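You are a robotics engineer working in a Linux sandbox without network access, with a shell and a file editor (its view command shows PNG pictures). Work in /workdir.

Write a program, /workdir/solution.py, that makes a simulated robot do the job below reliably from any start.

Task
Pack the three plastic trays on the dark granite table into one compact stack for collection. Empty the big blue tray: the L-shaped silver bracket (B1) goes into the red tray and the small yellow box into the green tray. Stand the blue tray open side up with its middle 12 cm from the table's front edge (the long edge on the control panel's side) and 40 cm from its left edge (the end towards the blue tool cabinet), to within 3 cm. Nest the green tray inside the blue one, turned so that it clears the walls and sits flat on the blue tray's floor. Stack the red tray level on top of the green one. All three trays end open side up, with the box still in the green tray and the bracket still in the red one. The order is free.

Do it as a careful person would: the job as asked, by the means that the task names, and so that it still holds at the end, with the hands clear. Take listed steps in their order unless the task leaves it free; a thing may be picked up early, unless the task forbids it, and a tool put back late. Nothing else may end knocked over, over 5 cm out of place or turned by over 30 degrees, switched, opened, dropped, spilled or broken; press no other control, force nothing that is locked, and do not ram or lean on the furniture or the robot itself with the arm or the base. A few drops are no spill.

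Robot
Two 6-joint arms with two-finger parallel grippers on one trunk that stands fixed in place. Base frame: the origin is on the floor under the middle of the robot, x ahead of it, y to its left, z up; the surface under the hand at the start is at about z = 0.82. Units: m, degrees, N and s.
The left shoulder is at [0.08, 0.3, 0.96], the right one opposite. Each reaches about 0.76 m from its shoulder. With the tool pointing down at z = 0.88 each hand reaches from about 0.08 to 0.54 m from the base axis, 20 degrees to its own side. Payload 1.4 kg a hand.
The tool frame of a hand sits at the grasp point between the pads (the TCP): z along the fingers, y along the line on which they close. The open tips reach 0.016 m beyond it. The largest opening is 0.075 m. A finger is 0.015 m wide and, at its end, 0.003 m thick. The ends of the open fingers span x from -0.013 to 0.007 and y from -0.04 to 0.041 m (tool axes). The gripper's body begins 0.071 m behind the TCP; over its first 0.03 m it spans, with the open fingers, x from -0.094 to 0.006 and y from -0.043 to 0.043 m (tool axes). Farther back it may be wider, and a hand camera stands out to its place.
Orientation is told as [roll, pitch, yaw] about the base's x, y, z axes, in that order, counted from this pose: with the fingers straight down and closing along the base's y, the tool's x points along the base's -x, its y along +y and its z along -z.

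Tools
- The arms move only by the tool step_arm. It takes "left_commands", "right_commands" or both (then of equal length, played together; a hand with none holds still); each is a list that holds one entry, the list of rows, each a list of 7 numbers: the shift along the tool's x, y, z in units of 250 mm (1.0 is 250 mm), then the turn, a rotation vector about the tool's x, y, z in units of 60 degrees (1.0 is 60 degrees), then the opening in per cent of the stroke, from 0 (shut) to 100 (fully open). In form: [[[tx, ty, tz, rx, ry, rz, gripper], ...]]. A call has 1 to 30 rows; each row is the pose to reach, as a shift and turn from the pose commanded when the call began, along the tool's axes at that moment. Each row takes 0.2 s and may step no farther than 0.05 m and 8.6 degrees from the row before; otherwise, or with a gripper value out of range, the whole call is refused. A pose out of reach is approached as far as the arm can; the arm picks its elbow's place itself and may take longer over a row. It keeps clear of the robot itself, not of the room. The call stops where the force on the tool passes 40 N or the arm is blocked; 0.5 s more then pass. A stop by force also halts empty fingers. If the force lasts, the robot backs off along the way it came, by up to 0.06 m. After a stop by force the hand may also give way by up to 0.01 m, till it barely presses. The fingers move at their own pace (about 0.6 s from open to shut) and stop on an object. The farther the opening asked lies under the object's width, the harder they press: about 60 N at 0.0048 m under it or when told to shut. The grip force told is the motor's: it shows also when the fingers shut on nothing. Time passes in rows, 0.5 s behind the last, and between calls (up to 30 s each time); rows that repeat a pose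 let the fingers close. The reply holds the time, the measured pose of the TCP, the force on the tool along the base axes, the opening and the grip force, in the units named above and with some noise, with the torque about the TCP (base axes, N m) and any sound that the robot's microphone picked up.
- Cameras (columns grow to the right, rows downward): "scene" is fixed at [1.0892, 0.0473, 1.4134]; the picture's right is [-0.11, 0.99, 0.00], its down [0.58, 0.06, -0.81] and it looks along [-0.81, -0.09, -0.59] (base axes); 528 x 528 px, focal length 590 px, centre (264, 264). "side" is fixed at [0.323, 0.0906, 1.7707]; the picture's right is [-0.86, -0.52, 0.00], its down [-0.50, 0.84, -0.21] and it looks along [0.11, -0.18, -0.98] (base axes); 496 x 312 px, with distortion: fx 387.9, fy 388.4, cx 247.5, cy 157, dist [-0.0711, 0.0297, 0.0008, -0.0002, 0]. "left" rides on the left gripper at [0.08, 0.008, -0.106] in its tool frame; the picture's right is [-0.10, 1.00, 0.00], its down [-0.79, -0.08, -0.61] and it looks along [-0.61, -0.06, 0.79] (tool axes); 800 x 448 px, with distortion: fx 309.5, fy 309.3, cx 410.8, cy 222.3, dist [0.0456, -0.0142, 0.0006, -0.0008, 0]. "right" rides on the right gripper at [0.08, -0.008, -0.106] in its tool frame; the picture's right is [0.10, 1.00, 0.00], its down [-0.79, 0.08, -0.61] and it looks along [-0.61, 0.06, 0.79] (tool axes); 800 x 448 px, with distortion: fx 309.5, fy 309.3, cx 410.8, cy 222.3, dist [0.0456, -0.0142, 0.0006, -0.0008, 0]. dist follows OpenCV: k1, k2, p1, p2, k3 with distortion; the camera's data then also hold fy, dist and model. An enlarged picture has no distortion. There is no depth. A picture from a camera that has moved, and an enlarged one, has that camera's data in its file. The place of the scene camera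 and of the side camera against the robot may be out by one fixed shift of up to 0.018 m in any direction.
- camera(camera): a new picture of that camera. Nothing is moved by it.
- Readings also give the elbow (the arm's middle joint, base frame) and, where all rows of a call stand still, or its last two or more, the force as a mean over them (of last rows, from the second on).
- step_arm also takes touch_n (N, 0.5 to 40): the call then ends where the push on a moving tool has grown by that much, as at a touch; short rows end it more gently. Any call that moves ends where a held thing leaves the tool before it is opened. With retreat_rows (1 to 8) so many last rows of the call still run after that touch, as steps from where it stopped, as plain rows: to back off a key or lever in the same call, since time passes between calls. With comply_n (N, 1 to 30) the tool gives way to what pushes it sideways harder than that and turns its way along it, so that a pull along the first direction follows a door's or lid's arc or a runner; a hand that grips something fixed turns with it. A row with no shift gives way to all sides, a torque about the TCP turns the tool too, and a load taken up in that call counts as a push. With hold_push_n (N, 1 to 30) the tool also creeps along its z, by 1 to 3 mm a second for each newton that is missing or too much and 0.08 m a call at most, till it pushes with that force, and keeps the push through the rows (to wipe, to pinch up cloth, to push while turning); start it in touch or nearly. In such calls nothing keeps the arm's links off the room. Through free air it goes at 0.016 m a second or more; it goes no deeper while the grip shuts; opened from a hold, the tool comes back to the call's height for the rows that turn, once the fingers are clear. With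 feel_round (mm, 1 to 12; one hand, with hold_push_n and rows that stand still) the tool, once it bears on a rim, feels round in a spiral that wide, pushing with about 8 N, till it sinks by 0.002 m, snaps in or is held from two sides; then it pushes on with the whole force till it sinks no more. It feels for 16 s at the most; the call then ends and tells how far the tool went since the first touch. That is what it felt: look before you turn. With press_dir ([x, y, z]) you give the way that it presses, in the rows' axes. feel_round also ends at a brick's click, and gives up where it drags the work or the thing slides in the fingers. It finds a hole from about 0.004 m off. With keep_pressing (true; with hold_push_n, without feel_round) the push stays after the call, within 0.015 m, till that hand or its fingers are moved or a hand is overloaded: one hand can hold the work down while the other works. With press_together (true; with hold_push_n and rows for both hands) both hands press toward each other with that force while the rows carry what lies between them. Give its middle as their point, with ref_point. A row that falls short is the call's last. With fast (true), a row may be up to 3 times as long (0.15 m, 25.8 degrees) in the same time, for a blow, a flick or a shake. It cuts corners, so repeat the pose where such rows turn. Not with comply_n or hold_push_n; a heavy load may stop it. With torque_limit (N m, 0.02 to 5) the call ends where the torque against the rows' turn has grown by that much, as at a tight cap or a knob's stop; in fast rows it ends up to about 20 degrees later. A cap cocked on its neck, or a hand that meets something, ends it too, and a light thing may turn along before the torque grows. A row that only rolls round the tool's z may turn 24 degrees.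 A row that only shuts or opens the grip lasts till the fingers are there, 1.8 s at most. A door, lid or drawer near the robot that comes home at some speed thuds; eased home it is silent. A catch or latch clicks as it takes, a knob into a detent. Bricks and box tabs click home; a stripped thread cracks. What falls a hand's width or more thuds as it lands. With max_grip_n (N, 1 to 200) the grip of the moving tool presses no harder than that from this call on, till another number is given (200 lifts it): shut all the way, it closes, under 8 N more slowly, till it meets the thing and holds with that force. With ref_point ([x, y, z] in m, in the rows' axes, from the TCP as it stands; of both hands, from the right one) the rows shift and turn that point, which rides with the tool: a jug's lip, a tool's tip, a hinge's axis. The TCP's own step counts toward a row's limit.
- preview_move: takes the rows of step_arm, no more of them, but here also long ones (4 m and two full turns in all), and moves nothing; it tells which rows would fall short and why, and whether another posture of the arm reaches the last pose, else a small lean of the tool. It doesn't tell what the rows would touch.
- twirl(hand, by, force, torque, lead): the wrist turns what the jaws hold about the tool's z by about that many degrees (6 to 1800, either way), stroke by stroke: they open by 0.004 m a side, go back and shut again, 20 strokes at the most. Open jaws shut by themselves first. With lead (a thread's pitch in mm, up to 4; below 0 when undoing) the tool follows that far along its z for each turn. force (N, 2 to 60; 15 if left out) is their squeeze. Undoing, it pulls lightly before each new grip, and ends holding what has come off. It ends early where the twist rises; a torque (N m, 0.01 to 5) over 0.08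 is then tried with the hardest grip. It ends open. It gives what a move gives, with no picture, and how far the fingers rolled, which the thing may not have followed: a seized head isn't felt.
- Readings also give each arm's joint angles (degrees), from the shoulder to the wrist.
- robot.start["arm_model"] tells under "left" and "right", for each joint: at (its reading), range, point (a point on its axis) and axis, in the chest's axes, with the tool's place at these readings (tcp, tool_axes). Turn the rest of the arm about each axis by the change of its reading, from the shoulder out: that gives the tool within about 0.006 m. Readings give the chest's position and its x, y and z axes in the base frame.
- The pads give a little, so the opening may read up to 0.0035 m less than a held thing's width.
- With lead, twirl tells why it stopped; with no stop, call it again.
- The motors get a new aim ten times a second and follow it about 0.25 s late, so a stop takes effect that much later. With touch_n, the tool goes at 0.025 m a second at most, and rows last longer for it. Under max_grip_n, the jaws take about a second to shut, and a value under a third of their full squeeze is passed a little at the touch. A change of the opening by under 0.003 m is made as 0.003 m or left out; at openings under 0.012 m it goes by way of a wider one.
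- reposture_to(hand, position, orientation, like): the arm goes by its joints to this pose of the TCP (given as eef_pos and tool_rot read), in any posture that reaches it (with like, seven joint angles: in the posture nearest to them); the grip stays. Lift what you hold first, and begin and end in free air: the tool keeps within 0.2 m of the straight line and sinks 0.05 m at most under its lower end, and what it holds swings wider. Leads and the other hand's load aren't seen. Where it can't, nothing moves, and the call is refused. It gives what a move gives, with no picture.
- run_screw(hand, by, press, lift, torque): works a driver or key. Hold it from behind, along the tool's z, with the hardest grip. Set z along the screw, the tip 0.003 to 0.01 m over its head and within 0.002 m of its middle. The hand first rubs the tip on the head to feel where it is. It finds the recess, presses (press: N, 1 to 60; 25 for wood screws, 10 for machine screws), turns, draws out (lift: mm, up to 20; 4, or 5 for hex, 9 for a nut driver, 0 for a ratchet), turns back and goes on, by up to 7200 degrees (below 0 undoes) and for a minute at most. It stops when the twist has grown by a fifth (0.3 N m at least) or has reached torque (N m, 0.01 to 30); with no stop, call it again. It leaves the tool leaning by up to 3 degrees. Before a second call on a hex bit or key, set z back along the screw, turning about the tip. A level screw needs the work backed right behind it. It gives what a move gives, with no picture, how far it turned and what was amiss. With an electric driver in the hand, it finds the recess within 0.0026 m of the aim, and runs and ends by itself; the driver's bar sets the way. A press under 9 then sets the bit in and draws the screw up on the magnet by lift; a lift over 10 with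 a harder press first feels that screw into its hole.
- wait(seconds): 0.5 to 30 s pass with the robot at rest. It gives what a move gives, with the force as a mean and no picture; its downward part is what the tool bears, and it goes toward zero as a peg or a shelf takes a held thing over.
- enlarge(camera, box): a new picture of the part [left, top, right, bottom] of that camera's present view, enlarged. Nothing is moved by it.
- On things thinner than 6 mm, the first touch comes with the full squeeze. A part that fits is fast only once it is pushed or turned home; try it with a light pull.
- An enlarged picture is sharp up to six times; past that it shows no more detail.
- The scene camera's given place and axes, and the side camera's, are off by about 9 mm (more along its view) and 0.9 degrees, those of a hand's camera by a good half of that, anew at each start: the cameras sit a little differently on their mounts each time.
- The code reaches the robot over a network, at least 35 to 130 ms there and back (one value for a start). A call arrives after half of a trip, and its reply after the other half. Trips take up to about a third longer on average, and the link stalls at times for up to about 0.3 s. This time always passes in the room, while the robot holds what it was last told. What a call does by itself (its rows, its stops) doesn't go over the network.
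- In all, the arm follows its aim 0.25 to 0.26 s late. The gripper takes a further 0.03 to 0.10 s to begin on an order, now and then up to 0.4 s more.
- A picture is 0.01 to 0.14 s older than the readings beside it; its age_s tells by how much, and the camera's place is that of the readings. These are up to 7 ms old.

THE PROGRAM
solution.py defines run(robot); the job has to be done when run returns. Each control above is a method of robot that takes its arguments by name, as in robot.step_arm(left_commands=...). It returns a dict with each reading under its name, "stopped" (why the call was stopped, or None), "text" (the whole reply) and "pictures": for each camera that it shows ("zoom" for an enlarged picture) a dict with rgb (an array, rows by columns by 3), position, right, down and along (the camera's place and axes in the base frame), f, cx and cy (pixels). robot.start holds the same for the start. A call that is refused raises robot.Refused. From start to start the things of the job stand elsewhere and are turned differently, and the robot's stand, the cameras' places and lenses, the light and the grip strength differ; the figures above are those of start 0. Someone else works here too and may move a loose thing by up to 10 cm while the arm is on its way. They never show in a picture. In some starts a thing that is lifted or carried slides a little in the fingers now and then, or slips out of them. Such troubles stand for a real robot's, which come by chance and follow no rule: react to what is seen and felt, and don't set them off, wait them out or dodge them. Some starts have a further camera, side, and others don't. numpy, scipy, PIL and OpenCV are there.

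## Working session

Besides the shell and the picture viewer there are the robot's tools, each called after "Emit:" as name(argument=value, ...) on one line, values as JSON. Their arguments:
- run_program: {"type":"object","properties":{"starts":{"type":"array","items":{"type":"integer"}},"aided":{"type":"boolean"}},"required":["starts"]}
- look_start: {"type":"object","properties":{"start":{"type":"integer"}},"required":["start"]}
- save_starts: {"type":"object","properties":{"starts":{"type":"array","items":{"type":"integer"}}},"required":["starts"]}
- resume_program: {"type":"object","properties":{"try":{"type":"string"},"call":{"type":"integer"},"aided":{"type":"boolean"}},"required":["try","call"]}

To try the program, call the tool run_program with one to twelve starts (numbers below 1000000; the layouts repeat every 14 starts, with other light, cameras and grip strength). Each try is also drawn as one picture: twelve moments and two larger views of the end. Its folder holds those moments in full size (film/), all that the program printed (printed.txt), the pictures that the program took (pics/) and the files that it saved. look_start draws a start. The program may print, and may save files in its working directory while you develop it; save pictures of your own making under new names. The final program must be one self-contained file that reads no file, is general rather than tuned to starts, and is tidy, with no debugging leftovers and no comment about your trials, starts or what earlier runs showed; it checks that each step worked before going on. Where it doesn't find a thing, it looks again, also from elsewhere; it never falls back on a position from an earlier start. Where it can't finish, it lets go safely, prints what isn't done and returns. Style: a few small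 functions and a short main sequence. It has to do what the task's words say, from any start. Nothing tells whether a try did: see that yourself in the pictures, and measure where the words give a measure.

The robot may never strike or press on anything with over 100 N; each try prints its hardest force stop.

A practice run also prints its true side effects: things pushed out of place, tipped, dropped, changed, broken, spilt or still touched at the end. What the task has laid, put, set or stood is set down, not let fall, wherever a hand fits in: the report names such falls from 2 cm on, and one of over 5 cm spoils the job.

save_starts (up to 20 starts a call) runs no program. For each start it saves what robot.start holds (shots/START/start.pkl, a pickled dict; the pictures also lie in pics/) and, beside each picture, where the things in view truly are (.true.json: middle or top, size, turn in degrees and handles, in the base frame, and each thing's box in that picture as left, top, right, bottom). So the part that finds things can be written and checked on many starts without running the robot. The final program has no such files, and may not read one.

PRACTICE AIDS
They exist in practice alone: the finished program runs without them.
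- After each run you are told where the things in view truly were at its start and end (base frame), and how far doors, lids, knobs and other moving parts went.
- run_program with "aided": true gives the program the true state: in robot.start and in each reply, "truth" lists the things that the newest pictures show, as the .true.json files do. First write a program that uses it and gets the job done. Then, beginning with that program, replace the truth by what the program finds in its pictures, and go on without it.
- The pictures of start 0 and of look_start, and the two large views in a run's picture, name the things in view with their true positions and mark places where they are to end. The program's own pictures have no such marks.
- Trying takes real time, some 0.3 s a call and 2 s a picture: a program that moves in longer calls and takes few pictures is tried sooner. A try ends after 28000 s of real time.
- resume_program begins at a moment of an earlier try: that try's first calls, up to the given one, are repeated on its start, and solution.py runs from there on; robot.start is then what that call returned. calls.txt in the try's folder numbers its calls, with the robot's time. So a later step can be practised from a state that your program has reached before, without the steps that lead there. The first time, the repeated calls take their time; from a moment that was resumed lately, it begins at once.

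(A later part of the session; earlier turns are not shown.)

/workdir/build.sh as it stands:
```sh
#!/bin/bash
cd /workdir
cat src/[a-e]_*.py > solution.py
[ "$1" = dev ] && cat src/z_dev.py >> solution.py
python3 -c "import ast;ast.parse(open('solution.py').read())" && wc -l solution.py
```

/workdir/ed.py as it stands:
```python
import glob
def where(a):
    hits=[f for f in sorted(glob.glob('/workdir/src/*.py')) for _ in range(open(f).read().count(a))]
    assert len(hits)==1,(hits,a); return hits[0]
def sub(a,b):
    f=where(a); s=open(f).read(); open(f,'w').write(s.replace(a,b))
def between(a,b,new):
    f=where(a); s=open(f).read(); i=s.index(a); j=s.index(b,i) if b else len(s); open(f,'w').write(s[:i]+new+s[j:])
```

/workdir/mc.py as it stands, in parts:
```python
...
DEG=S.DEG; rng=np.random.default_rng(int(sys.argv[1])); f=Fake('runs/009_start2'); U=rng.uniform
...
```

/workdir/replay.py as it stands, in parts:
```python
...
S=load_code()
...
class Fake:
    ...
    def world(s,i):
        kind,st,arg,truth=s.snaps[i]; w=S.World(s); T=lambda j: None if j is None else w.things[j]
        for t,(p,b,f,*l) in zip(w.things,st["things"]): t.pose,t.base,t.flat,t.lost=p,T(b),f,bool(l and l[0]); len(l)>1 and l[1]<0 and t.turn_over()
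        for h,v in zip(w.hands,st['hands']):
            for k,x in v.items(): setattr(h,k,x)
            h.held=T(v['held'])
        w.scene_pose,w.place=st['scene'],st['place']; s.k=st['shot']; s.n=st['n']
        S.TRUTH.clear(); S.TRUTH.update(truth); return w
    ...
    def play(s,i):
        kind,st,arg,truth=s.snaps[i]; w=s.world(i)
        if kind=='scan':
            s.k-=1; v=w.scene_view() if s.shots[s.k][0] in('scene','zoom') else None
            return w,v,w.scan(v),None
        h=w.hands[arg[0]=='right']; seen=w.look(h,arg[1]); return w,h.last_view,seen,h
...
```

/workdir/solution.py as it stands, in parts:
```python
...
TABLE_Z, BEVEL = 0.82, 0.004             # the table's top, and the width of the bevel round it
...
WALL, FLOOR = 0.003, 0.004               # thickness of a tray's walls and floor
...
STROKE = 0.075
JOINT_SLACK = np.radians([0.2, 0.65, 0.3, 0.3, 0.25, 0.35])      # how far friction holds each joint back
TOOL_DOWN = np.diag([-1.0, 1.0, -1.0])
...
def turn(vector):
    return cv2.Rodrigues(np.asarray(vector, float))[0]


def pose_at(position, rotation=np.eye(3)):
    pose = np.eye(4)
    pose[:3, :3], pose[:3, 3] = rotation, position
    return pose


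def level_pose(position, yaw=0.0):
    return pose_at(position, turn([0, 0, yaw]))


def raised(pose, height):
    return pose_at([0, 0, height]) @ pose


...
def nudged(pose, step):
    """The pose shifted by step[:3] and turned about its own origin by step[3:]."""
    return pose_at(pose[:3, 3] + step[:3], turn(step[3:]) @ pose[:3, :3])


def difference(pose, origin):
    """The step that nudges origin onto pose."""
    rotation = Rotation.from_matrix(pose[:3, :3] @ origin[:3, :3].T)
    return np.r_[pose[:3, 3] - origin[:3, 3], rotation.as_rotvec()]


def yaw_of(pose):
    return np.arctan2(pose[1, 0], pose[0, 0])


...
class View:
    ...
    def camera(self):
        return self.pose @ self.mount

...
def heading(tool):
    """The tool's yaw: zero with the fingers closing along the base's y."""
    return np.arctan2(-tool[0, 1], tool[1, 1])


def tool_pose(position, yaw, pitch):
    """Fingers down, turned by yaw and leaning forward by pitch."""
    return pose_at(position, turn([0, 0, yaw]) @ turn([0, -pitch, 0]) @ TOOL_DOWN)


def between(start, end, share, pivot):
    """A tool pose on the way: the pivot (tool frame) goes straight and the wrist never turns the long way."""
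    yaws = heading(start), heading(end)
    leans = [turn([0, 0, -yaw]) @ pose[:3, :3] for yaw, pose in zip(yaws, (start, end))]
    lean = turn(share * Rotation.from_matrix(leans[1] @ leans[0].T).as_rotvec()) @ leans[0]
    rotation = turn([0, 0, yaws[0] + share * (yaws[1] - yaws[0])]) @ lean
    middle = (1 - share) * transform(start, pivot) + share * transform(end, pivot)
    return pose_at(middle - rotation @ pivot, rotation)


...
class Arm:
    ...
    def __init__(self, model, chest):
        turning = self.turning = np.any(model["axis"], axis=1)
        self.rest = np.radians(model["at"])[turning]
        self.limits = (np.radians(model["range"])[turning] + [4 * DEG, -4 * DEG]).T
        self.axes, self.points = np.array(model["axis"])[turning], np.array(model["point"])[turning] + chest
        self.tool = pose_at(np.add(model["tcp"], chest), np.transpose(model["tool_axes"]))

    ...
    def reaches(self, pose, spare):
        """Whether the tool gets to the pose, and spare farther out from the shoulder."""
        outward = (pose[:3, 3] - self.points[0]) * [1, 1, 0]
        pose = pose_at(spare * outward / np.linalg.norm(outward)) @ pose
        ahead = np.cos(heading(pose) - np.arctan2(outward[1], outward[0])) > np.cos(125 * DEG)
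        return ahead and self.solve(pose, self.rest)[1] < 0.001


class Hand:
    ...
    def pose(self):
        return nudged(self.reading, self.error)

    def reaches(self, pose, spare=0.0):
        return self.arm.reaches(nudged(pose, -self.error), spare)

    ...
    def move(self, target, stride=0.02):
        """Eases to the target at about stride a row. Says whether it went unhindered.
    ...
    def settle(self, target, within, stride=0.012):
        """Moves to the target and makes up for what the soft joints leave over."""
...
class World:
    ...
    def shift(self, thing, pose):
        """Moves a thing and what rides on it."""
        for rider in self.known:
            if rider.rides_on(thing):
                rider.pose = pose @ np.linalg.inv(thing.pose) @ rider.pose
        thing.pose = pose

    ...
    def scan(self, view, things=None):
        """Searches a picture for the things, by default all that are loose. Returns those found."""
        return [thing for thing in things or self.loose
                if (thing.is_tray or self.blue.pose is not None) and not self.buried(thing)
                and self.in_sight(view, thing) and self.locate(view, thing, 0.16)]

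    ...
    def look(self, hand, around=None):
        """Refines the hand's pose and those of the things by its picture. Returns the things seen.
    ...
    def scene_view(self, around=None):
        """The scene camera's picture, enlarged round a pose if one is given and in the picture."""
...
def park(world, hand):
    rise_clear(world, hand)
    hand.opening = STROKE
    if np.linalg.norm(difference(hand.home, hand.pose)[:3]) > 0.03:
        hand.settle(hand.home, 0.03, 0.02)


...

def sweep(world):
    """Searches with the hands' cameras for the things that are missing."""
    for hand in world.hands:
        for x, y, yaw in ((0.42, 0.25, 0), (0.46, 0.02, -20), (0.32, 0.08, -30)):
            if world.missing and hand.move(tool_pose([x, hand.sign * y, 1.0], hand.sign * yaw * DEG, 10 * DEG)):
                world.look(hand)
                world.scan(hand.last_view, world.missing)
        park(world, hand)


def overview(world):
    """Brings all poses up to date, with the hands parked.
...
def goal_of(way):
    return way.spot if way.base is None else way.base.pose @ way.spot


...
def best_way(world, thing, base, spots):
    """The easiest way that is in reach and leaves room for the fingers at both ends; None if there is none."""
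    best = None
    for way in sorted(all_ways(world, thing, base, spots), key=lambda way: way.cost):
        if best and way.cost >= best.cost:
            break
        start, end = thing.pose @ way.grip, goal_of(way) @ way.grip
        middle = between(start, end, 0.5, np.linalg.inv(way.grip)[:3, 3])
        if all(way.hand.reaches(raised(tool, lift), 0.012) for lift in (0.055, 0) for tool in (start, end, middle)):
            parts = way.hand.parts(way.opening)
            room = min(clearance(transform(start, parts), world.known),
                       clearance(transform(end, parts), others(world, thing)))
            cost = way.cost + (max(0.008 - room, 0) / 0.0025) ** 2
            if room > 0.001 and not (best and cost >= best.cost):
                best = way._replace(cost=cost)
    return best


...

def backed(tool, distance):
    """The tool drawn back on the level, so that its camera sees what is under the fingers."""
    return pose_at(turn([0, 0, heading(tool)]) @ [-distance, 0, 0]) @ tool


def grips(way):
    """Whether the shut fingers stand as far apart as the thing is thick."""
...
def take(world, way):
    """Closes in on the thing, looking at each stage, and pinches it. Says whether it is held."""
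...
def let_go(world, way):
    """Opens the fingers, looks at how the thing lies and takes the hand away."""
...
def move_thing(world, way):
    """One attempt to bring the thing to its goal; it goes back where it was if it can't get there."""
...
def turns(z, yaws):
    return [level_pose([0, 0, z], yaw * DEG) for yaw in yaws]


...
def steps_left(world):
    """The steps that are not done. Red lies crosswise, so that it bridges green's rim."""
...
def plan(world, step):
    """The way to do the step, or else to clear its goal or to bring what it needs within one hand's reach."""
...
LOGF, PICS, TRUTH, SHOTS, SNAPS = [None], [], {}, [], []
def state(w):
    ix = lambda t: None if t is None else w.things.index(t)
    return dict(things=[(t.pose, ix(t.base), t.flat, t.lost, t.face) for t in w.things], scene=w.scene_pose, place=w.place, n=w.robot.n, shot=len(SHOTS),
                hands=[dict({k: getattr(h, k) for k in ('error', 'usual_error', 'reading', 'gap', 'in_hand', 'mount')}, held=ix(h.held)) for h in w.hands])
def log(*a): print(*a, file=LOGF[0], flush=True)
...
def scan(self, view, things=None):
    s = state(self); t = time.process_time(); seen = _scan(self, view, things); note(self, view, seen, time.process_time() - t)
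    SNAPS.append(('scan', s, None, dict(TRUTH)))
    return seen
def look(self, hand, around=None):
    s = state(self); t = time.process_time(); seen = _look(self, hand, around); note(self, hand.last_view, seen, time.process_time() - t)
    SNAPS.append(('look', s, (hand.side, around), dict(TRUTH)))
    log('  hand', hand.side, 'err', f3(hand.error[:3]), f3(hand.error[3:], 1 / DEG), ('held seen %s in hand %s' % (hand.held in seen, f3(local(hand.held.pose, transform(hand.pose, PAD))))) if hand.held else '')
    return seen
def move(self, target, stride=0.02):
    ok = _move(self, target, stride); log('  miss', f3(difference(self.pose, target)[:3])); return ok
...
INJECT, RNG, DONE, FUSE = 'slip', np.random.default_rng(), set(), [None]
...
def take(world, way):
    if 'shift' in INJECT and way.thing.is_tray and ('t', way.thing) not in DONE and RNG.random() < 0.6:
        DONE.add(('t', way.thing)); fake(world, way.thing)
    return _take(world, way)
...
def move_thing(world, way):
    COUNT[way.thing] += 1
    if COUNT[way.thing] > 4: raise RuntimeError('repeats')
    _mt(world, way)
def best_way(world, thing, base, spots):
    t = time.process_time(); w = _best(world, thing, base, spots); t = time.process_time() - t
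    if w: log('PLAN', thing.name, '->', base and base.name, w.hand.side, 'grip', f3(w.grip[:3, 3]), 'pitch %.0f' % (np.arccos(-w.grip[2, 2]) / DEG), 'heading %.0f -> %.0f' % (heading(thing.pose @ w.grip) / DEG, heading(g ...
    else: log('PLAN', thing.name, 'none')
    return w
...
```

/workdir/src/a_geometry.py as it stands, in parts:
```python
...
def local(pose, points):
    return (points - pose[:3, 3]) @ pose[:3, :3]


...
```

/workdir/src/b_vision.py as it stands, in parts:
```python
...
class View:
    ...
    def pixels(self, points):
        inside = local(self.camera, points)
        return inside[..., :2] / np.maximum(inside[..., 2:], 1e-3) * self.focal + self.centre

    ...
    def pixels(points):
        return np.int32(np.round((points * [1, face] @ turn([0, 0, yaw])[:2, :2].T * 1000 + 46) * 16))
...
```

View /workdir/m.png

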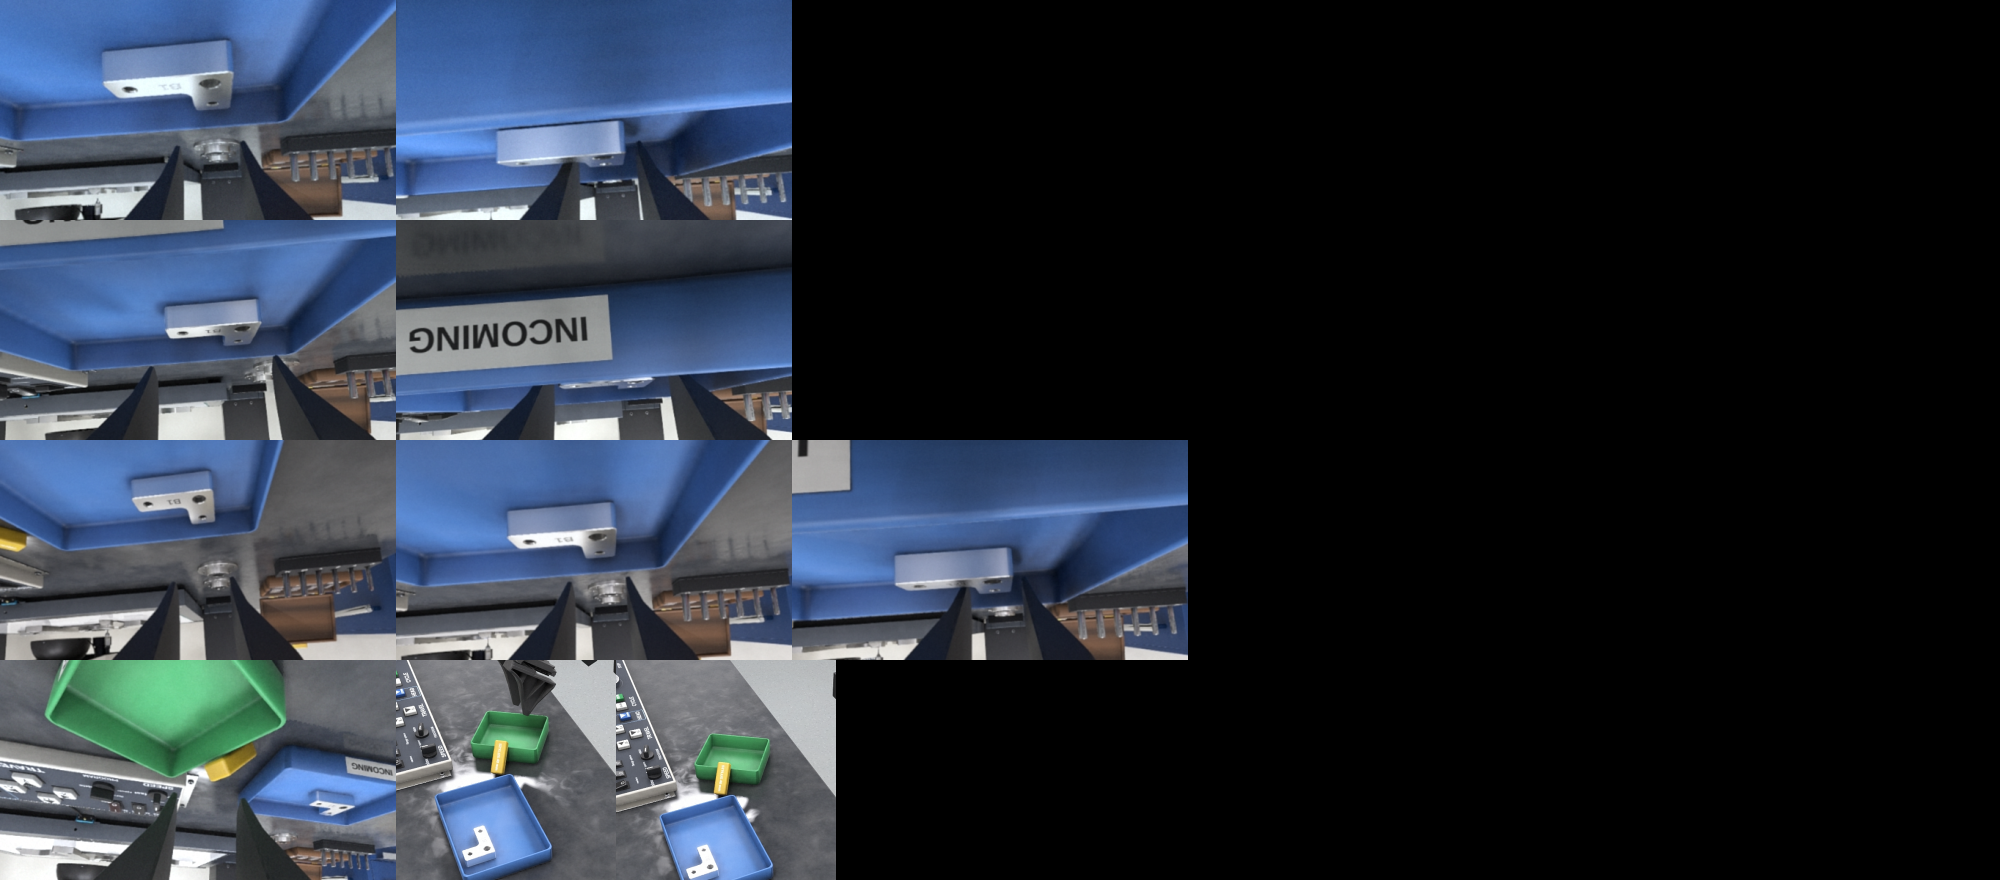

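```bash
cd /workdir && export OMP_NUM_THREADS=1 && cat > t22.py <<'E'
from replay import *
CASES=[('017_start0',53,'angle bracket'),('017_start1',71,'angle bracket'),('017_start2',79,'angle bracket'),('016_start29',76,'angle bracket'),('016_start36',55,'angle bracket'),
       ('017_start3',27,'stylus box'),('017_start6',27,'stylus box'),('017_start0',27,'stylus box'),('017_start1',44,'stylus box'),('017_start4',29,'stylus box'),('017_start8',28,'stylus box')]
def gather(d,n,name):
    f=Fake('runs/'+d); views=[]; tr=None
    for i,(kind,st,arg,truth) in enumerate(f.snaps):
        m=st['n']+(0 if kind=='scan' else 1 if arg[1] is None else 2)
        if n-3<=m<=n+(7 if d[:3]=='017' else 4 if '29' in d else 1):
            if kind=='scan' and f.shots[st['shot']-1][0]!='zoom': 
                tr=tr or truth[name]; continue
            w,v,seen,h=f.play(i); views.append(v)
    return w,views,tr
if __name__=='__main__':
    rows=[]
    for c in CASES[:7]:
        w,views,tr=gather(*c); P=np.array(tr['centre']); ims=[]
        for v in views[:7]:
            u=v.pixels(P); r=.07*v.focal[0]/S.local(v.camera,P)[2]
            M=np.array([[110/r,0,110-u[0]*110/r],[0,110/r,110-u[1]*110/r]])
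            ims.append(cv2.warpAffine(np.clip(v.image*(0.6+.4*v.open[...,None]),0,255).astype(np.uint8),M,(220,220))[:,:,::-1])
        r=np.hstack(ims); o=np.zeros((220,1540,3),np.uint8); o[:,:r.shape[1]]=r; rows.append(o)
    cv2.imwrite('m.png',np.vstack(rows))
E
python t22.py
```

```text
(no output)
```

View /workdir/m.png

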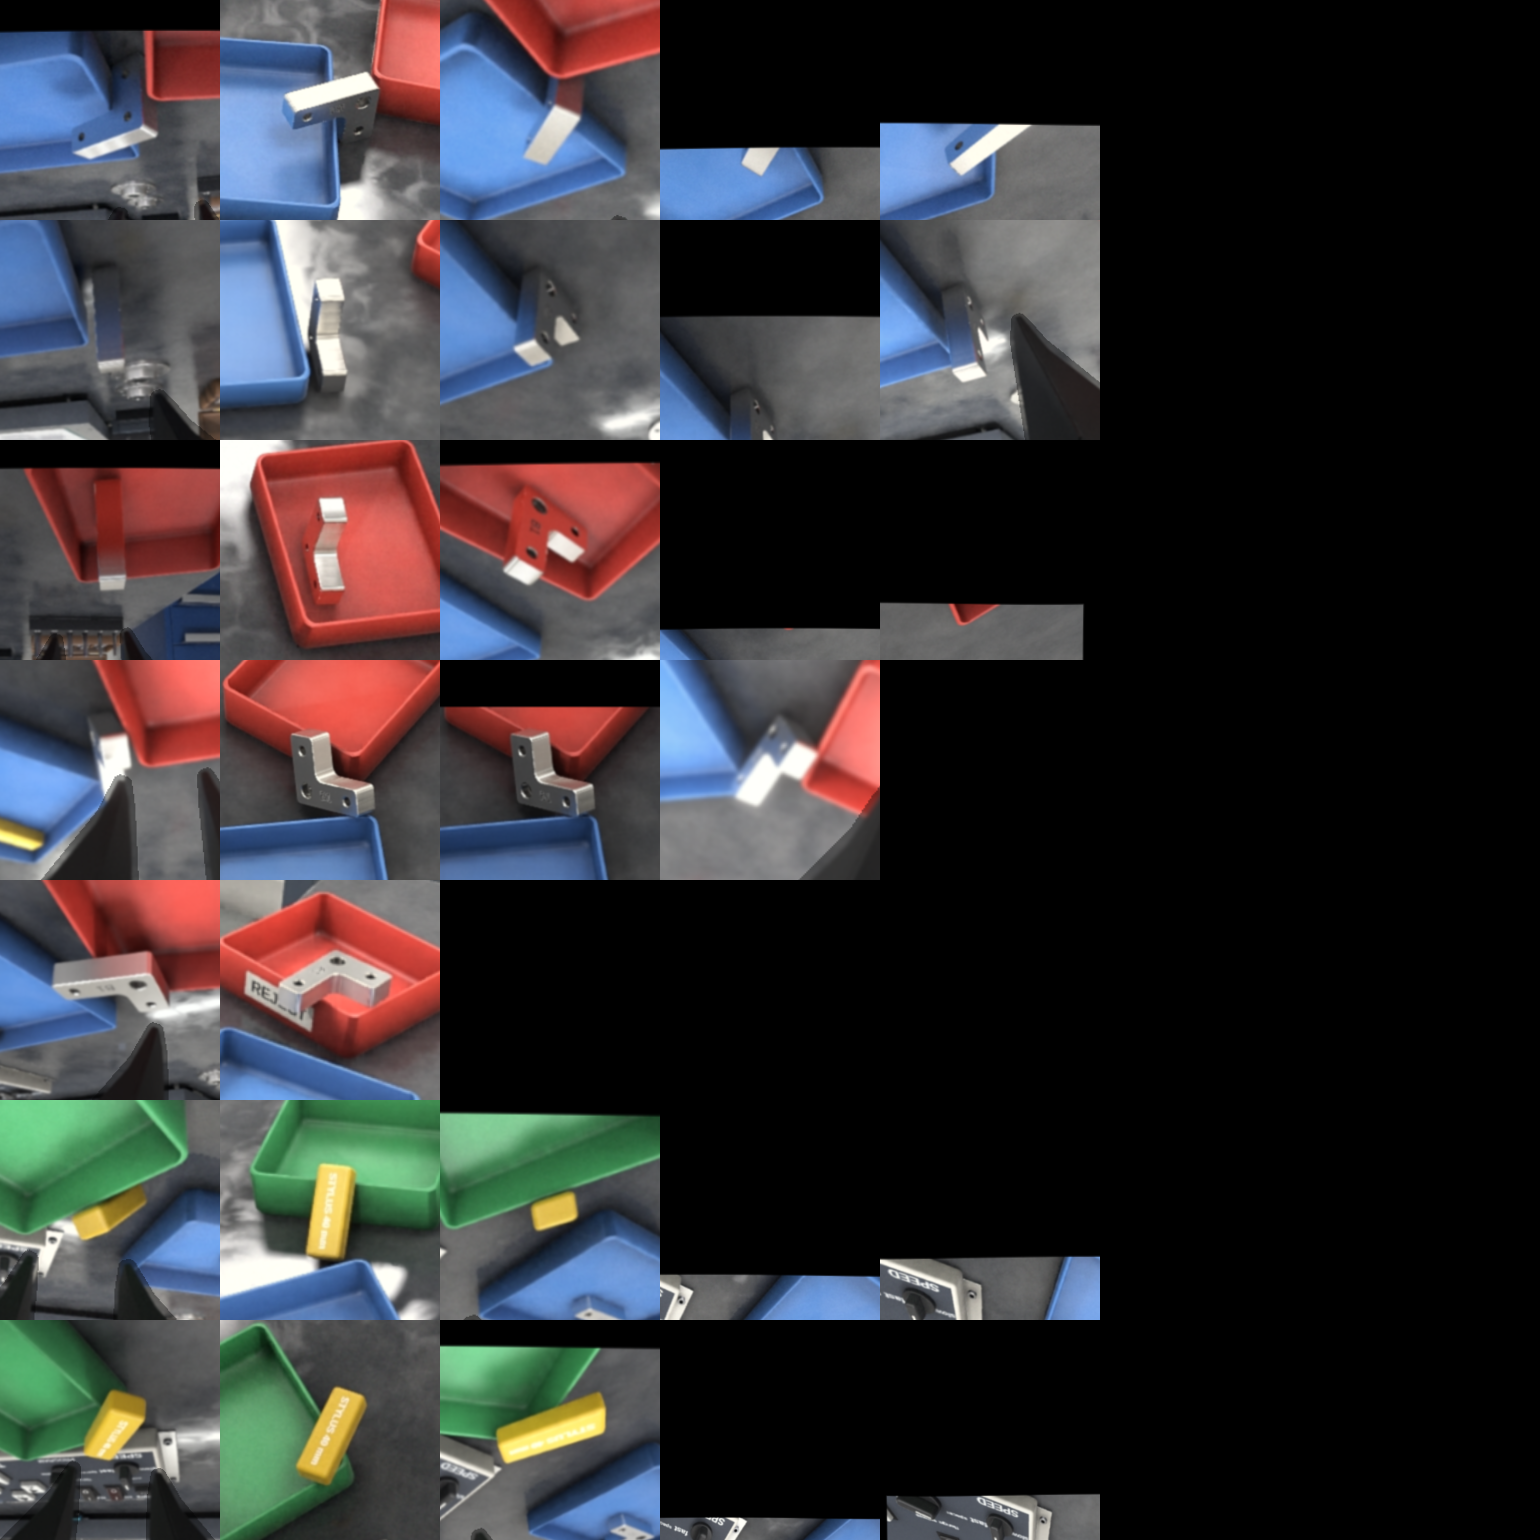

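```bash
cd /workdir && export OMP_NUM_THREADS=1 && python - <<'E'
from ed import *
sub('''JOINT_SLACK = np.radians(''','''LEAST_ELBOW = 22 * DEG                   # a straighter arm cannot be steered well
JOINT_SLACK = np.radians(''')
sub('''[4 * DEG, -4 * DEG]).T
''','''[4 * DEG, -4 * DEG]).T
        self.limits[0, 2] = LEAST_ELBOW
''')
sub('way.hand.reaches(raised(tool, lift), 0.012)','way.hand.reaches(raised(tool, lift), 0.008)')
sub('''def backed(tool, distance):
    """The tool drawn back on the level, so that its camera sees what is under the fingers."""
    return pose_at(turn([0, 0, heading(tool)]) @ [-distance, 0, 0]) @ tool


''','')
sub('''def between(start, end, share, pivot):''','''def backed(tool, distance):
    """The tool drawn back on the level, so that its camera sees what is under the fingers."""
    return pose_at(turn([0, 0, heading(tool)]) @ [-distance, 0, 0]) @ tool


def between(start, end, share, pivot):''')
sub('''def sweep(world):''','''def look_round(world, pose):
    """Pictures of the place at this pose, from three sides by the nearer hand and from the scene camera."""
    hand, views = world.hands[int(pose[1, 3] < 0)], []
    outward = pose[:3, 3] - hand.arm.points[0]
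    for yaw in np.arctan2(outward[1], outward[0]) + hand.sign * np.array([-45, 0, 45]) * DEG:
        if hand.move(backed(tool_pose([*pose[:2, 3], TABLE_Z + 0.14], yaw, 10 * DEG), 0.07)):
            world.look(hand)
            views.append(hand.last_view)
    park(world, hand)
    return views + [world.scene_view(pose)]


def sweep(world):''')
E
cat > x_drop.py <<'E'

INJECT = ''
BUDGET = 600
def pack(world):
    overview(world); move_thing(world, plan(world, steps_left(world)[0]))
    sets = []
    try:
      for item, tray, name in ((world.box, world.green, 'stylus box'), (world.bracket, world.red, 'angle bracket')):
        for k in range(2 if item is world.box else 3):
            world.scan(world.scene_view())
            if item.lost: break
            way = best_way(world, item, tray, turns(FLOOR, range(0, 360, 45)))
            if not way or not take(world, way): let_go(world, way); break
            hand = way.hand; goal = goal_of(way); line = np.linspace(item.pose[:3, 3], goal[:3, 3], 200)
            if item.base is tray: line = np.linspace(goal[:3, 3], world.blue.pose[:3, 3], 200)
            t = tray if RNG.random() < .5 or item.base is None else world.blue
            d = np.max(np.abs(local(t.pose, line)[:, :2]) - t.size[:2] / 2, 1); i = np.argmin(np.abs(d - RNG.uniform(-.012, .012)))
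            hand.settle(raised(hand.pose, .873 - item.pose[2, 3]), .005)
            spot = level_pose([*line[i, :2], .873], yaw_of(item.pose) + i / 200 * difference(goal, item.pose)[5])
            hand.settle(spot @ np.linalg.inv(hand.in_hand), .005); world.shift(item, hand.pose @ hand.in_hand)
            let_go(world, way); world.scan(world.scene_view(), world.trays); tr = TRUTH[name]
            log('INJECT drop', name, tr['tilt'], tr['foot_top_z'])
            aim = nudged(spot, np.r_[RNG.uniform(-.02, .02), RNG.uniform(-.06, .06), 0, 0, 0, 0]); n0 = len(SHOTS)
            views = look_round(world, aim)
            sets.append(dict(name=name, truth=dict(TRUTH), aim=aim, state=state(world), first=n0, views=[(v.pose, v.mount, np.packbits(v.open > .99)) for v in views]))
            if tr['tilt'] % 180 > 8 or tr['foot_top_z'][0] > .835: break
    finally: pickle.dump(sets, open('sets.pkl', 'wb'))
    raise SystemError('experiment over')
E
./build.sh dev && cat x_drop.py >> solution.py; python mc.py 1 60 2>&1 | tail -5
```

```text
1367 solution.py
Counter({5: 54, 6: 6}) [10.7842079  13.26427264 16.06450539 16.8061558 ] 0.6555724143981934
```

Emit:
run_program(starts=[0,1,2,3,4,5,6,7,8,9,10,29], aided=true)

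```text
start 0: the program ran to its end; ended at 229 s after 129 calls; force stops 0; side effects: none; picture: runs/018_start0/film.png
truly, at the start (base frame, m): angle bracket middle [0.606, 0.075, 0.831], turned -90.0 degrees; reject tray middle [0.486, 0.229, 0.837], turned -9.0 degrees; stylus box middle [0.603, -0.015, 0.832], turned 0.0 degrees; pass tray middle [0.466, -0.227, 0.837], turned -148.0 degrees; incoming tray middle [0.573, 0.047, 0.834], turned -90.0 degrees; granite table middle [1.0, -0.43, 0.755], turned -90.0 degrees; program dial middle [0.69, -0.294, 0.852], turned to 0.0 degrees (shut 0.0, open 150.0); speed dial middle [0.69, -0.228, 0.852], turned to 75.0 degrees (shut 0.0, open 150.0); minus y key middle [0.696, -0.378, 0.847], slid to -0.0 (shut 0.0, open 0.003); minus x key middle [0.726, -0.348, 0.847], slid to -0.0 (shut 0.0, open 0.003); plus x key middle [0.726, -0.408, 0.847], slid to -0.0 (shut 0.0, open 0.003); back light switch middle [0.756, -0.29, 0.846], turned to -11.0 degrees (shut -11.0, open 11.0); dome light switch middle [0.756, -0.255, 0.846], turned to -11.0 degrees (shut -11.0, open 11.0); plus y key middle [0.756, -0.378, 0.847], slid to -0.0 (shut 0.0, open 0.003); ring light switch middle [0.756, -0.22, 0.846], turned to 11.0 degrees (shut -11.0, open 11.0); run key middle [0.704, -0.54, 0.847], slid to -0.0 (shut 0.0, open 0.003)
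truly, at the end (base frame, m): angle bracket middle [0.527, 0.078, 0.843], turned 157.0 degrees; reject tray middle [0.486, 0.229, 0.837], turned -9.0 degrees; stylus box middle [0.542, -0.165, 0.831], turned 143.0 degrees; pass tray middle [0.466, -0.227, 0.837], turned -148.0 degrees; incoming tray middle [0.517, 0.003, 0.834], turned -90.0 degrees; granite table middle [1.0, -0.43, 0.755], turned -90.0 degrees; program dial middle [0.69, -0.294, 0.852], turned to 0.0 degrees (shut 0.0, open 150.0); minus y key middle [0.696, -0.378, 0.847], slid to -0.0 (shut 0.0, open 0.003); down key middle [0.704, -0.454, 0.847], slid to -0.0 (shut 0.0, open 0.003); speed dial middle [0.69, -0.228, 0.852], turned to 75.0 degrees (shut 0.0, open 150.0); minus x key middle [0.726, -0.348, 0.847], slid to -0.0 (shut 0.0, open 0.003); park key middle [0.704, -0.5, 0.847], slid to -0.0 (shut 0.0, open 0.003); plus x key middle [0.726, -0.408, 0.847], slid to -0.0 (shut 0.0, open 0.003); run key middle [0.704, -0.54, 0.847], slid to -0.0 (shut 0.0, open 0.003); plus y key middle [0.756, -0.378, 0.847], slid to -0.0 (shut 0.0, open 0.003); up key middle [0.751, -0.454, 0.847], slid to -0.0 (shut 0.0, open 0.003)
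truly, parts that move: program dial turns from 0 (shut) to 150 (open) degrees: 0 at the start, 0 to 0 on the way, 0 at the end; speed dial turns from 0 (shut) to 150 (open) degrees: 75 at the start, 75 to 75 on the way, 75 at the end; minus y key slides from 0 (shut) to 3 (open) mm: -0 at the start, -0 to -0 on the way, -0 at the end; minus x key slides from 0 (shut) to 3 (open) mm: -0 at the start, -0 to -0 on the way, -0 at the end; plus x key slides from 0 (shut) to 3 (open) mm: -0 at the start, -0 to -0 on the way, -0 at the end; back light switch turns from -11 (shut) to 11 (open) degrees: -11 at the start, -11 to -11 on the way, -11 at the end; dome light switch turns from -11 (shut) to 11 (open) degrees: -11 at the start, -11 to -11 on the way, -11 at the end; plus y key slides from 0 (shut) to 3 (open) mm: -0 at the start, -0 to -0 on the way, -0 at the end
ution.py", line 1395, in pack
    raise SystemError('experiment over')
SystemError: experiment over

start 1: the program ran to its end; ended at 143 s after 81 calls; force stops 0; side effects: none; picture: runs/018_start1/film.png
truly, at the start (base frame, m): angle bracket middle [0.579, -0.063, 0.831], turned -90.0 degrees; reject tray middle [0.52, 0.172, 0.837], turned -131.0 degrees; stylus box middle [0.576, -0.153, 0.832], turned 0.0 degrees; pass tray middle [0.449, -0.338, 0.837], turned 16.0 degrees; incoming tray middle [0.546, -0.091, 0.834], turned -90.0 degrees; granite table middle [0.95, -0.48, 0.755], turned -90.0 degrees; speed dial middle [0.64, -0.278, 0.852], turned to 75.0 degrees (shut 0.0, open 150.0); program dial middle [0.64, -0.344, 0.852], turned to 0.0 degrees (shut 0.0, open 150.0); minus y key middle [0.646, -0.428, 0.847], slid to -0.0 (shut 0.0, open 0.003); minus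 x key middle [0.676, -0.398, 0.847], slid to -0.0 (shut 0.0, open 0.003); dome light switch middle [0.706, -0.305, 0.846], turned to -11.0 degrees (shut -11.0, open 11.0); back light switch middle [0.706, -0.34, 0.846], turned to -11.0 degrees (shut -11.0, open 11.0); ring light switch middle [0.706, -0.27, 0.846], turned to 11.0 degrees (shut -11.0, open 11.0); plus x key middle [0.676, -0.458, 0.847], slid to -0.0 (shut 0.0, open 0.003); down key middle [0.654, -0.504, 0.847], slid to -0.0 (shut 0.0, open 0.003); plus y key middle [0.706, -0.428, 0.847], slid to -0.0 (shut 0.0, open 0.003)
truly, at the end (base frame, m): angle bracket middle [0.494, 0.059, 0.848], turned -95.0 degrees; reject tray middle [0.52, 0.172, 0.837], turned -131.0 degrees; stylus box middle [0.48, -0.302, 0.854], turned 65.0 degrees; pass tray middle [0.449, -0.338, 0.837], turned 16.0 degrees; incoming tray middle [0.463, -0.046, 0.834], turned -90.0 degrees; granite table middle [0.95, -0.48, 0.755], turned -90.0 degrees; program dial middle [0.64, -0.344, 0.852], turned to 0.0 degrees (shut 0.0, open 150.0); speed dial middle [0.64, -0.278, 0.852], turned to 75.0 degrees (shut 0.0, open 150.0); minus y key middle [0.646, -0.428, 0.847], slid to -0.0 (shut 0.0, open 0.003); minus x key middle [0.676, -0.398, 0.847], slid to -0.0 (shut 0.0, open 0.003); down key middle [0.654, -0.504, 0.847], slid to -0.0 (shut 0.0, open 0.003); plus x key middle [0.676, -0.458, 0.847], slid to -0.0 (shut 0.0, open 0.003); back light switch middle [0.706, -0.34, 0.846], turned to -11.0 degrees (shut -11.0, open 11.0); park key middle [0.654, -0.55, 0.847], slid to -0.0 (shut 0.0, open 0.003); dome light switch middle [0.706, -0.305, 0.846], turned to -11.0 degrees (shut -11.0, open 11.0); plus y key middle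 [0.706, -0.428, 0.847], slid to -0.0 (shut 0.0, open 0.003)
truly, parts that move: speed dial turns from 0 (shut) to 150 (open) degrees: 75 at the start, 75 to 75 on the way, 75 at the end; program dial turns from 0 (shut) to 150 (open) degrees: 0 at the start, 0 to 0 on the way, 0 at the end; minus y key slides from 0 (shut) to 3 (open) mm: -0 at the start, -0 to -0 on the way, -0 at the end; minus x key slides from 0 (shut) to 3 (open) mm: -0 at the start, -0 to -0 on the way, -0 at the end; dome light switch turns from -11 (shut) to 11 (open) degrees: -11 at the start, -11 to -11 on the way, -11 at the end; back light switch turns from -11 (shut) to 11 (open) degrees: -11 at the start, -11 to -11 on the way, -11 at the end; ring light switch turns from -11 (shut) to 11 (open) degrees: 11 at the start, 11 to 11 on the way, 11 at the end; plus x key slides from 0 (shut) to 3 (open) mm: -0 at the start, -0 to -0 on the way, -0 at the end
ution.py", line 1395, in pack
    raise SystemError('experiment over')
SystemError: experiment over

start 2: the program ran to its end; ended at 145 s after 82 calls; force stops 0; side effects: none; picture: runs/018_start2/film.png
truly, at the start (base frame, m): angle bracket middle [0.622, 0.064, 0.831], turned -90.0 degrees; reject tray middle [0.524, 0.265, 0.837], turned -160.0 degrees; stylus box middle [0.619, -0.026, 0.832], turned 0.0 degrees; pass tray middle [0.531, -0.204, 0.837], turned 117.0 degrees; incoming tray middle [0.589, 0.036, 0.834], turned -90.0 degrees; granite table middle [1.0, -0.43, 0.755], turned -90.0 degrees; program dial middle [0.69, -0.294, 0.852], turned to 0.0 degrees (shut 0.0, open 150.0); speed dial middle [0.69, -0.228, 0.852], turned to 75.0 degrees (shut 0.0, open 150.0); minus y key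 middle [0.696, -0.378, 0.847], slid to -0.0 (shut 0.0, open 0.003); minus x key middle [0.726, -0.348, 0.847], slid to -0.0 (shut 0.0, open 0.003); down key middle [0.704, -0.454, 0.847], slid to -0.0 (shut 0.0, open 0.003); plus x key middle [0.726, -0.408, 0.847], slid to -0.0 (shut 0.0, open 0.003); back light switch middle [0.756, -0.29, 0.846], turned to -11.0 degrees (shut -11.0, open 11.0); dome light switch middle [0.756, -0.255, 0.846], turned to -11.0 degrees (shut -11.0, open 11.0); park key middle [0.704, -0.5, 0.847], slid to -0.0 (shut 0.0, open 0.003); plus y key middle [0.756, -0.378, 0.847], slid to -0.0 (shut 0.0, open 0.003)
truly, at the end (base frame, m): angle bracket middle [0.549, 0.052, 0.831], turned -96.0 degrees; reject tray middle [0.524, 0.265, 0.837], turned -160.0 degrees; stylus box middle [0.538, -0.132, 0.863], turned 14.0 degrees; pass tray middle [0.531, -0.204, 0.837], turned 117.0 degrees; incoming tray middle [0.512, 0.001, 0.834], turned -90.0 degrees; granite table middle [1.0, -0.43, 0.755], turned -90.0 degrees; program dial middle [0.69, -0.294, 0.852], turned to 0.0 degrees (shut 0.0, open 150.0); minus y key middle [0.696, -0.378, 0.847], slid to -0.0 (shut 0.0, open 0.003); down key middle [0.704, -0.454, 0.847], slid to -0.0 (shut 0.0, open 0.003); speed dial middle [0.69, -0.228, 0.852], turned to 75.0 degrees (shut 0.0, open 150.0); minus x key middle [0.726, -0.348, 0.847], slid to -0.0 (shut 0.0, open 0.003); plus x key middle [0.726, -0.408, 0.847], slid to -0.0 (shut 0.0, open 0.003); park key middle [0.704, -0.5, 0.847], slid to -0.0 (shut 0.0, open 0.003); run key middle [0.704, -0.54, 0.847], slid to -0.0 (shut 0.0, open 0.003); plus y key middle [0.756, -0.378, 0.847], slid to -0.0 (shut 0.0, open 0.003); up key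 middle [0.751, -0.454, 0.847], slid to -0.0 (shut 0.0, open 0.003)
truly, parts that move: program dial turns from 0 (shut) to 150 (open) degrees: 0 at the start, 0 to 0 on the way, 0 at the end; speed dial turns from 0 (shut) to 150 (open) degrees: 75 at the start, 75 to 75 on the way, 75 at the end; minus y key slides from 0 (shut) to 3 (open) mm: -0 at the start, -0 to -0 on the way, -0 at the end; minus x key slides from 0 (shut) to 3 (open) mm: -0 at the start, -0 to -0 on the way, -0 at the end; down key slides from 0 (shut) to 3 (open) mm: -0 at the start, -0 to -0 on the way, -0 at the end; plus x key slides from 0 (shut) to 3 (open) mm: -0 at the start, -0 to -0 on the way, -0 at the end; back light switch turns from -11 (shut) to 11 (open) degrees: -11 at the start, -11 to -11 on the way, -11 at the end; dome light switch turns from -11 (shut) to 11 (open) degrees: -11 at the start, -11 to -11 on the way, -11 at the end
and, way.thing
                  ^^^^^^^^
AttributeError: 'NoneType' object has no attribute 'hand'

start 3: the program ran to its end; ended at 197 s after 118 calls; force stops 0; side effects: none; picture: runs/018_start3/film.png
truly, at the start (base frame, m): angle bracket middle [0.624, 0.011, 0.831], turned -90.0 degrees; reject tray middle [0.493, 0.28, 0.837], turned 39.0 degrees; stylus box middle [0.621, -0.079, 0.832], turned 0.0 degrees; pass tray middle [0.487, -0.226, 0.837], turned -33.0 degrees; incoming tray middle [0.591, -0.017, 0.834], turned -90.0 degrees; granite table middle [0.95, -0.43, 0.755], turned -90.0 degrees; program dial middle [0.64, -0.294, 0.852], turned to 0.0 degrees (shut 0.0, open 150.0); speed dial middle [0.64, -0.228, 0.852], turned to 75.0 degrees (shut 0.0, open 150.0); minus y key middle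 [0.646, -0.378, 0.847], slid to -0.0 (shut 0.0, open 0.003); minus x key middle [0.676, -0.348, 0.847], slid to -0.0 (shut 0.0, open 0.003); down key middle [0.654, -0.454, 0.847], slid to -0.0 (shut 0.0, open 0.003); plus x key middle [0.676, -0.408, 0.847], slid to -0.0 (shut 0.0, open 0.003); back light switch middle [0.706, -0.29, 0.846], turned to -11.0 degrees (shut -11.0, open 11.0); dome light switch middle [0.706, -0.255, 0.846], turned to -11.0 degrees (shut -11.0, open 11.0); plus y key middle [0.706, -0.378, 0.847], slid to -0.0 (shut 0.0, open 0.003); ring light switch middle [0.706, -0.22, 0.846], turned to 11.0 degrees (shut -11.0, open 11.0)
truly, at the end (base frame, m): angle bracket middle [0.522, 0.194, 0.827], turned -52.0 degrees; reject tray middle [0.493, 0.28, 0.837], turned 39.0 degrees; stylus box middle [0.528, -0.169, 0.85], turned -5.0 degrees; pass tray middle [0.485, -0.229, 0.837], turned -32.0 degrees; incoming tray middle [0.461, 0.004, 0.834], turned -90.0 degrees; granite table middle [0.95, -0.43, 0.755], turned -90.0 degrees; minus y key middle [0.646, -0.378, 0.847], slid to -0.0 (shut 0.0, open 0.003); program dial middle [0.64, -0.294, 0.852], turned to 0.0 degrees (shut 0.0, open 150.0); down key middle [0.654, -0.454, 0.847], slid to -0.0 (shut 0.0, open 0.003); speed dial middle [0.64, -0.228, 0.852], turned to 75.0 degrees (shut 0.0, open 150.0); minus x key middle [0.676, -0.348, 0.847], slid to -0.0 (shut 0.0, open 0.003); plus x key middle [0.676, -0.408, 0.847], slid to -0.0 (shut 0.0, open 0.003); park key middle [0.654, -0.5, 0.847], slid to -0.0 (shut 0.0, open 0.003); run key middle [0.654, -0.54, 0.847], slid to -0.0 (shut 0.0, open 0.003); plus y key middle [0.706, -0.378, 0.847], slid to -0.0 (shut 0.0, open 0.003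); up key middle [0.701, -0.454, 0.847], slid to -0.0 (shut 0.0, open 0.003)
truly, parts that move: program dial turns from 0 (shut) to 150 (open) degrees: 0 at the start, 0 to 0 on the way, 0 at the end; speed dial turns from 0 (shut) to 150 (open) degrees: 75 at the start, 75 to 75 on the way, 75 at the end; minus y key slides from 0 (shut) to 3 (open) mm: -0 at the start, -0 to -0 on the way, -0 at the end; minus x key slides from 0 (shut) to 3 (open) mm: -0 at the start, -0 to -0 on the way, -0 at the end; down key slides from 0 (shut) to 3 (open) mm: -0 at the start, -0 to -0 on the way, -0 at the end; plus x key slides from 0 (shut) to 3 (open) mm: -0 at the start, -0 to -0 on the way, -0 at the end; back light switch turns from -11 (shut) to 11 (open) degrees: -11 at the start, -11 to -11 on the way, -11 at the end; dome light switch turns from -11 (shut) to 11 (open) degrees: -11 at the start, -11 to -11 on the way, -11 at the end
ution.py", line 1395, in pack
    raise SystemError('experiment over')
SystemError: experiment over

start 4: the program ran to its end; ended at 188 s after 105 calls; force stops 0; side effects: none; picture: runs/018_start4/film.png
truly, at the start (base frame, m): angle bracket middle [0.63, -0.027, 0.831], turned -90.0 degrees; reject tray middle [0.551, 0.176, 0.837], turned 65.0 degrees; stylus box middle [0.627, -0.117, 0.832], turned 0.0 degrees; pass tray middle [0.509, -0.337, 0.837], turned 38.0 degrees; incoming tray middle [0.597, -0.055, 0.834], turned -90.0 degrees; granite table middle [1.0, -0.48, 0.755], turned -90.0 degrees; speed dial middle [0.69, -0.278, 0.852], turned to 75.0 degrees (shut 0.0, open 150.0); program dial middle [0.69, -0.344, 0.852], turned to 0.0 degrees (shut 0.0, open 150.0); minus y key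 middle [0.696, -0.428, 0.847], slid to -0.0 (shut 0.0, open 0.003); minus x key middle [0.726, -0.398, 0.847], slid to -0.0 (shut 0.0, open 0.003); dome light switch middle [0.756, -0.305, 0.846], turned to -11.0 degrees (shut -11.0, open 11.0); ring light switch middle [0.756, -0.27, 0.846], turned to 11.0 degrees (shut -11.0, open 11.0); back light switch middle [0.756, -0.34, 0.846], turned to -11.0 degrees (shut -11.0, open 11.0); plus x key middle [0.726, -0.458, 0.847], slid to -0.0 (shut 0.0, open 0.003); down key middle [0.704, -0.504, 0.847], slid to -0.0 (shut 0.0, open 0.003); plus y key middle [0.756, -0.428, 0.847], slid to -0.0 (shut 0.0, open 0.003)
truly, at the end (base frame, m): angle bracket middle [0.552, 0.104, 0.862], turned -105.0 degrees; reject tray middle [0.551, 0.176, 0.837], turned 65.0 degrees; stylus box middle [0.521, -0.273, 0.863], turned 14.0 degrees; pass tray middle [0.509, -0.337, 0.837], turned 38.0 degrees; incoming tray middle [0.513, -0.051, 0.834], turned -90.0 degrees; granite table middle [1.0, -0.48, 0.755], turned -90.0 degrees; program dial middle [0.69, -0.344, 0.852], turned to 0.0 degrees (shut 0.0, open 150.0); minus y key middle [0.696, -0.428, 0.847], slid to -0.0 (shut 0.0, open 0.003); speed dial middle [0.69, -0.278, 0.852], turned to 75.0 degrees (shut 0.0, open 150.0); minus x key middle [0.726, -0.398, 0.847], slid to -0.0 (shut 0.0, open 0.003); down key middle [0.704, -0.504, 0.847], slid to -0.0 (shut 0.0, open 0.003); plus x key middle [0.726, -0.458, 0.847], slid to -0.0 (shut 0.0, open 0.003); park key middle [0.704, -0.55, 0.847], slid to -0.0 (shut 0.0, open 0.003); back light switch middle [0.756, -0.34, 0.846], turned to -11.0 degrees (shut -11.0, open 11.0); plus y key middle [0.756, -0.428, 0.847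], slid to -0.0 (shut 0.0, open 0.003); dome light switch middle [0.756, -0.305, 0.846], turned to -11.0 degrees (shut -11.0, open 11.0)
truly, parts that move: speed dial turns from 0 (shut) to 150 (open) degrees: 75 at the start, 75 to 75 on the way, 75 at the end; program dial turns from 0 (shut) to 150 (open) degrees: 0 at the start, 0 to 0 on the way, 0 at the end; minus y key slides from 0 (shut) to 3 (open) mm: -0 at the start, -0 to -0 on the way, -0 at the end; minus x key slides from 0 (shut) to 3 (open) mm: -0 at the start, -0 to -0 on the way, -0 at the end; dome light switch turns from -11 (shut) to 11 (open) degrees: -11 at the start, -11 to -11 on the way, -11 at the end; ring light switch turns from -11 (shut) to 11 (open) degrees: 11 at the start, 11 to 11 on the way, 11 at the end; back light switch turns from -11 (shut) to 11 (open) degrees: -11 at the start, -11 to -11 on the way, -11 at the end; plus x key slides from 0 (shut) to 3 (open) mm: -0 at the start, -0 to -0 on the way, -0 at the end
ution.py", line 1395, in pack
    raise SystemError('experiment over')
SystemError: experiment over

start 5: the program ran to its end; ended at 135 s after 77 calls; force stops 0; side effects: none; picture: runs/018_start5/film.png
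truly, at the start (base frame, m): angle bracket middle [0.578, 0.076, 0.831], turned -90.0 degrees; reject tray middle [0.463, 0.262, 0.837], turned -129.0 degrees; stylus box middle [0.575, -0.014, 0.832], turned 0.0 degrees; pass tray middle [0.437, -0.248, 0.837], turned -44.0 degrees; incoming tray middle [0.545, 0.048, 0.834], turned -90.0 degrees; granite table middle [0.95, -0.38, 0.755], turned -90.0 degrees; program dial middle [0.64, -0.244, 0.852], turned to 0.0 degrees (shut 0.0, open 150.0); minus y key middle [0.646, -0.328, 0.847], slid to -0.0 (shut 0.0, open 0.003); speed dial middle [0.64, -0.178, 0.852], turned to 75.0 degrees (shut 0.0, open 150.0); down key middle [0.654, -0.404, 0.847], slid to -0.0 (shut 0.0, open 0.003); minus x key middle [0.676, -0.298, 0.847], slid to -0.0 (shut 0.0, open 0.003); plus x key middle [0.676, -0.358, 0.847], slid to -0.0 (shut 0.0, open 0.003); park key middle [0.654, -0.45, 0.847], slid to -0.0 (shut 0.0, open 0.003); plus y key middle [0.706, -0.328, 0.847], slid to -0.0 (shut 0.0, open 0.003); back light switch middle [0.706, -0.24, 0.846], turned to -11.0 degrees (shut -11.0, open 11.0); run key middle [0.654, -0.49, 0.847], slid to -0.0 (shut 0.0, open 0.003)
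truly, at the end (base frame, m): angle bracket middle [0.513, 0.124, 0.846], turned -56.0 degrees; reject tray middle [0.463, 0.262, 0.837], turned -129.0 degrees; stylus box middle [0.525, -0.024, 0.835], turned -1.0 degrees; pass tray middle [0.437, -0.248, 0.837], turned -44.0 degrees; incoming tray middle [0.498, 0.054, 0.834], turned -88.0 degrees; granite table middle [0.95, -0.38, 0.755], turned -90.0 degrees; minus y key middle [0.646, -0.328, 0.847], slid to -0.0 (shut 0.0, open 0.003); down key middle [0.654, -0.404, 0.847], slid to -0.0 (shut 0.0, open 0.003); park key middle [0.654, -0.45, 0.847], slid to -0.0 (shut 0.0, open 0.003); program dial middle [0.64, -0.244, 0.852], turned to 0.0 degrees (shut 0.0, open 150.0); run key middle [0.654, -0.49, 0.847], slid to -0.0 (shut 0.0, open 0.003); plus x key middle [0.676, -0.358, 0.847], slid to -0.0 (shut 0.0, open 0.003); minus x key middle [0.676, -0.298, 0.847], slid to -0.0 (shut 0.0, open 0.003); up key middle [0.701, -0.404, 0.847], slid to -0.0 (shut 0.0, open 0.003); speed dial middle [0.64, -0.178, 0.852], turned to 75.0 degrees (shut 0.0, open 150.0); zero key middle [0.701, -0.45, 0.847], slid to -0.0 (shut 0.0, open 0.003)
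truly, parts that move: program dial turns from 0 (shut) to 150 (open) degrees: 0 at the start, 0 to 0 on the way, 0 at the end; minus y key slides from 0 (shut) to 3 (open) mm: -0 at the start, -0 to -0 on the way, -0 at the end; speed dial turns from 0 (shut) to 150 (open) degrees: 75 at the start, 75 to 75 on the way, 75 at the end; down key slides from 0 (shut) to 3 (open) mm: -0 at the start, -0 to -0 on the way, -0 at the end; minus x key slides from 0 (shut) to 3 (open) mm: -0 at the start, -0 to -0 on the way, -0 at the end; plus x key slides from 0 (shut) to 3 (open) mm: -0 at the start, -0 to -0 on the way, -0 at the end; park key slides from 0 (shut) to 3 (open) mm: -0 at the start, -0 to -0 on the way, -0 at the end; plus y key slides from 0 (shut) to 3 (open) mm: -0 at the start, -0 to -0 on the way, -0 at the end
The blue tray slipped out of the fingers.
ution.py", line 1395, in pack
    raise SystemError('experiment over')
SystemError: experiment over

start 6: the program ran to its end; ended at 185 s after 108 calls; force stops 0; side effects: none; picture: runs/018_start6/film.png
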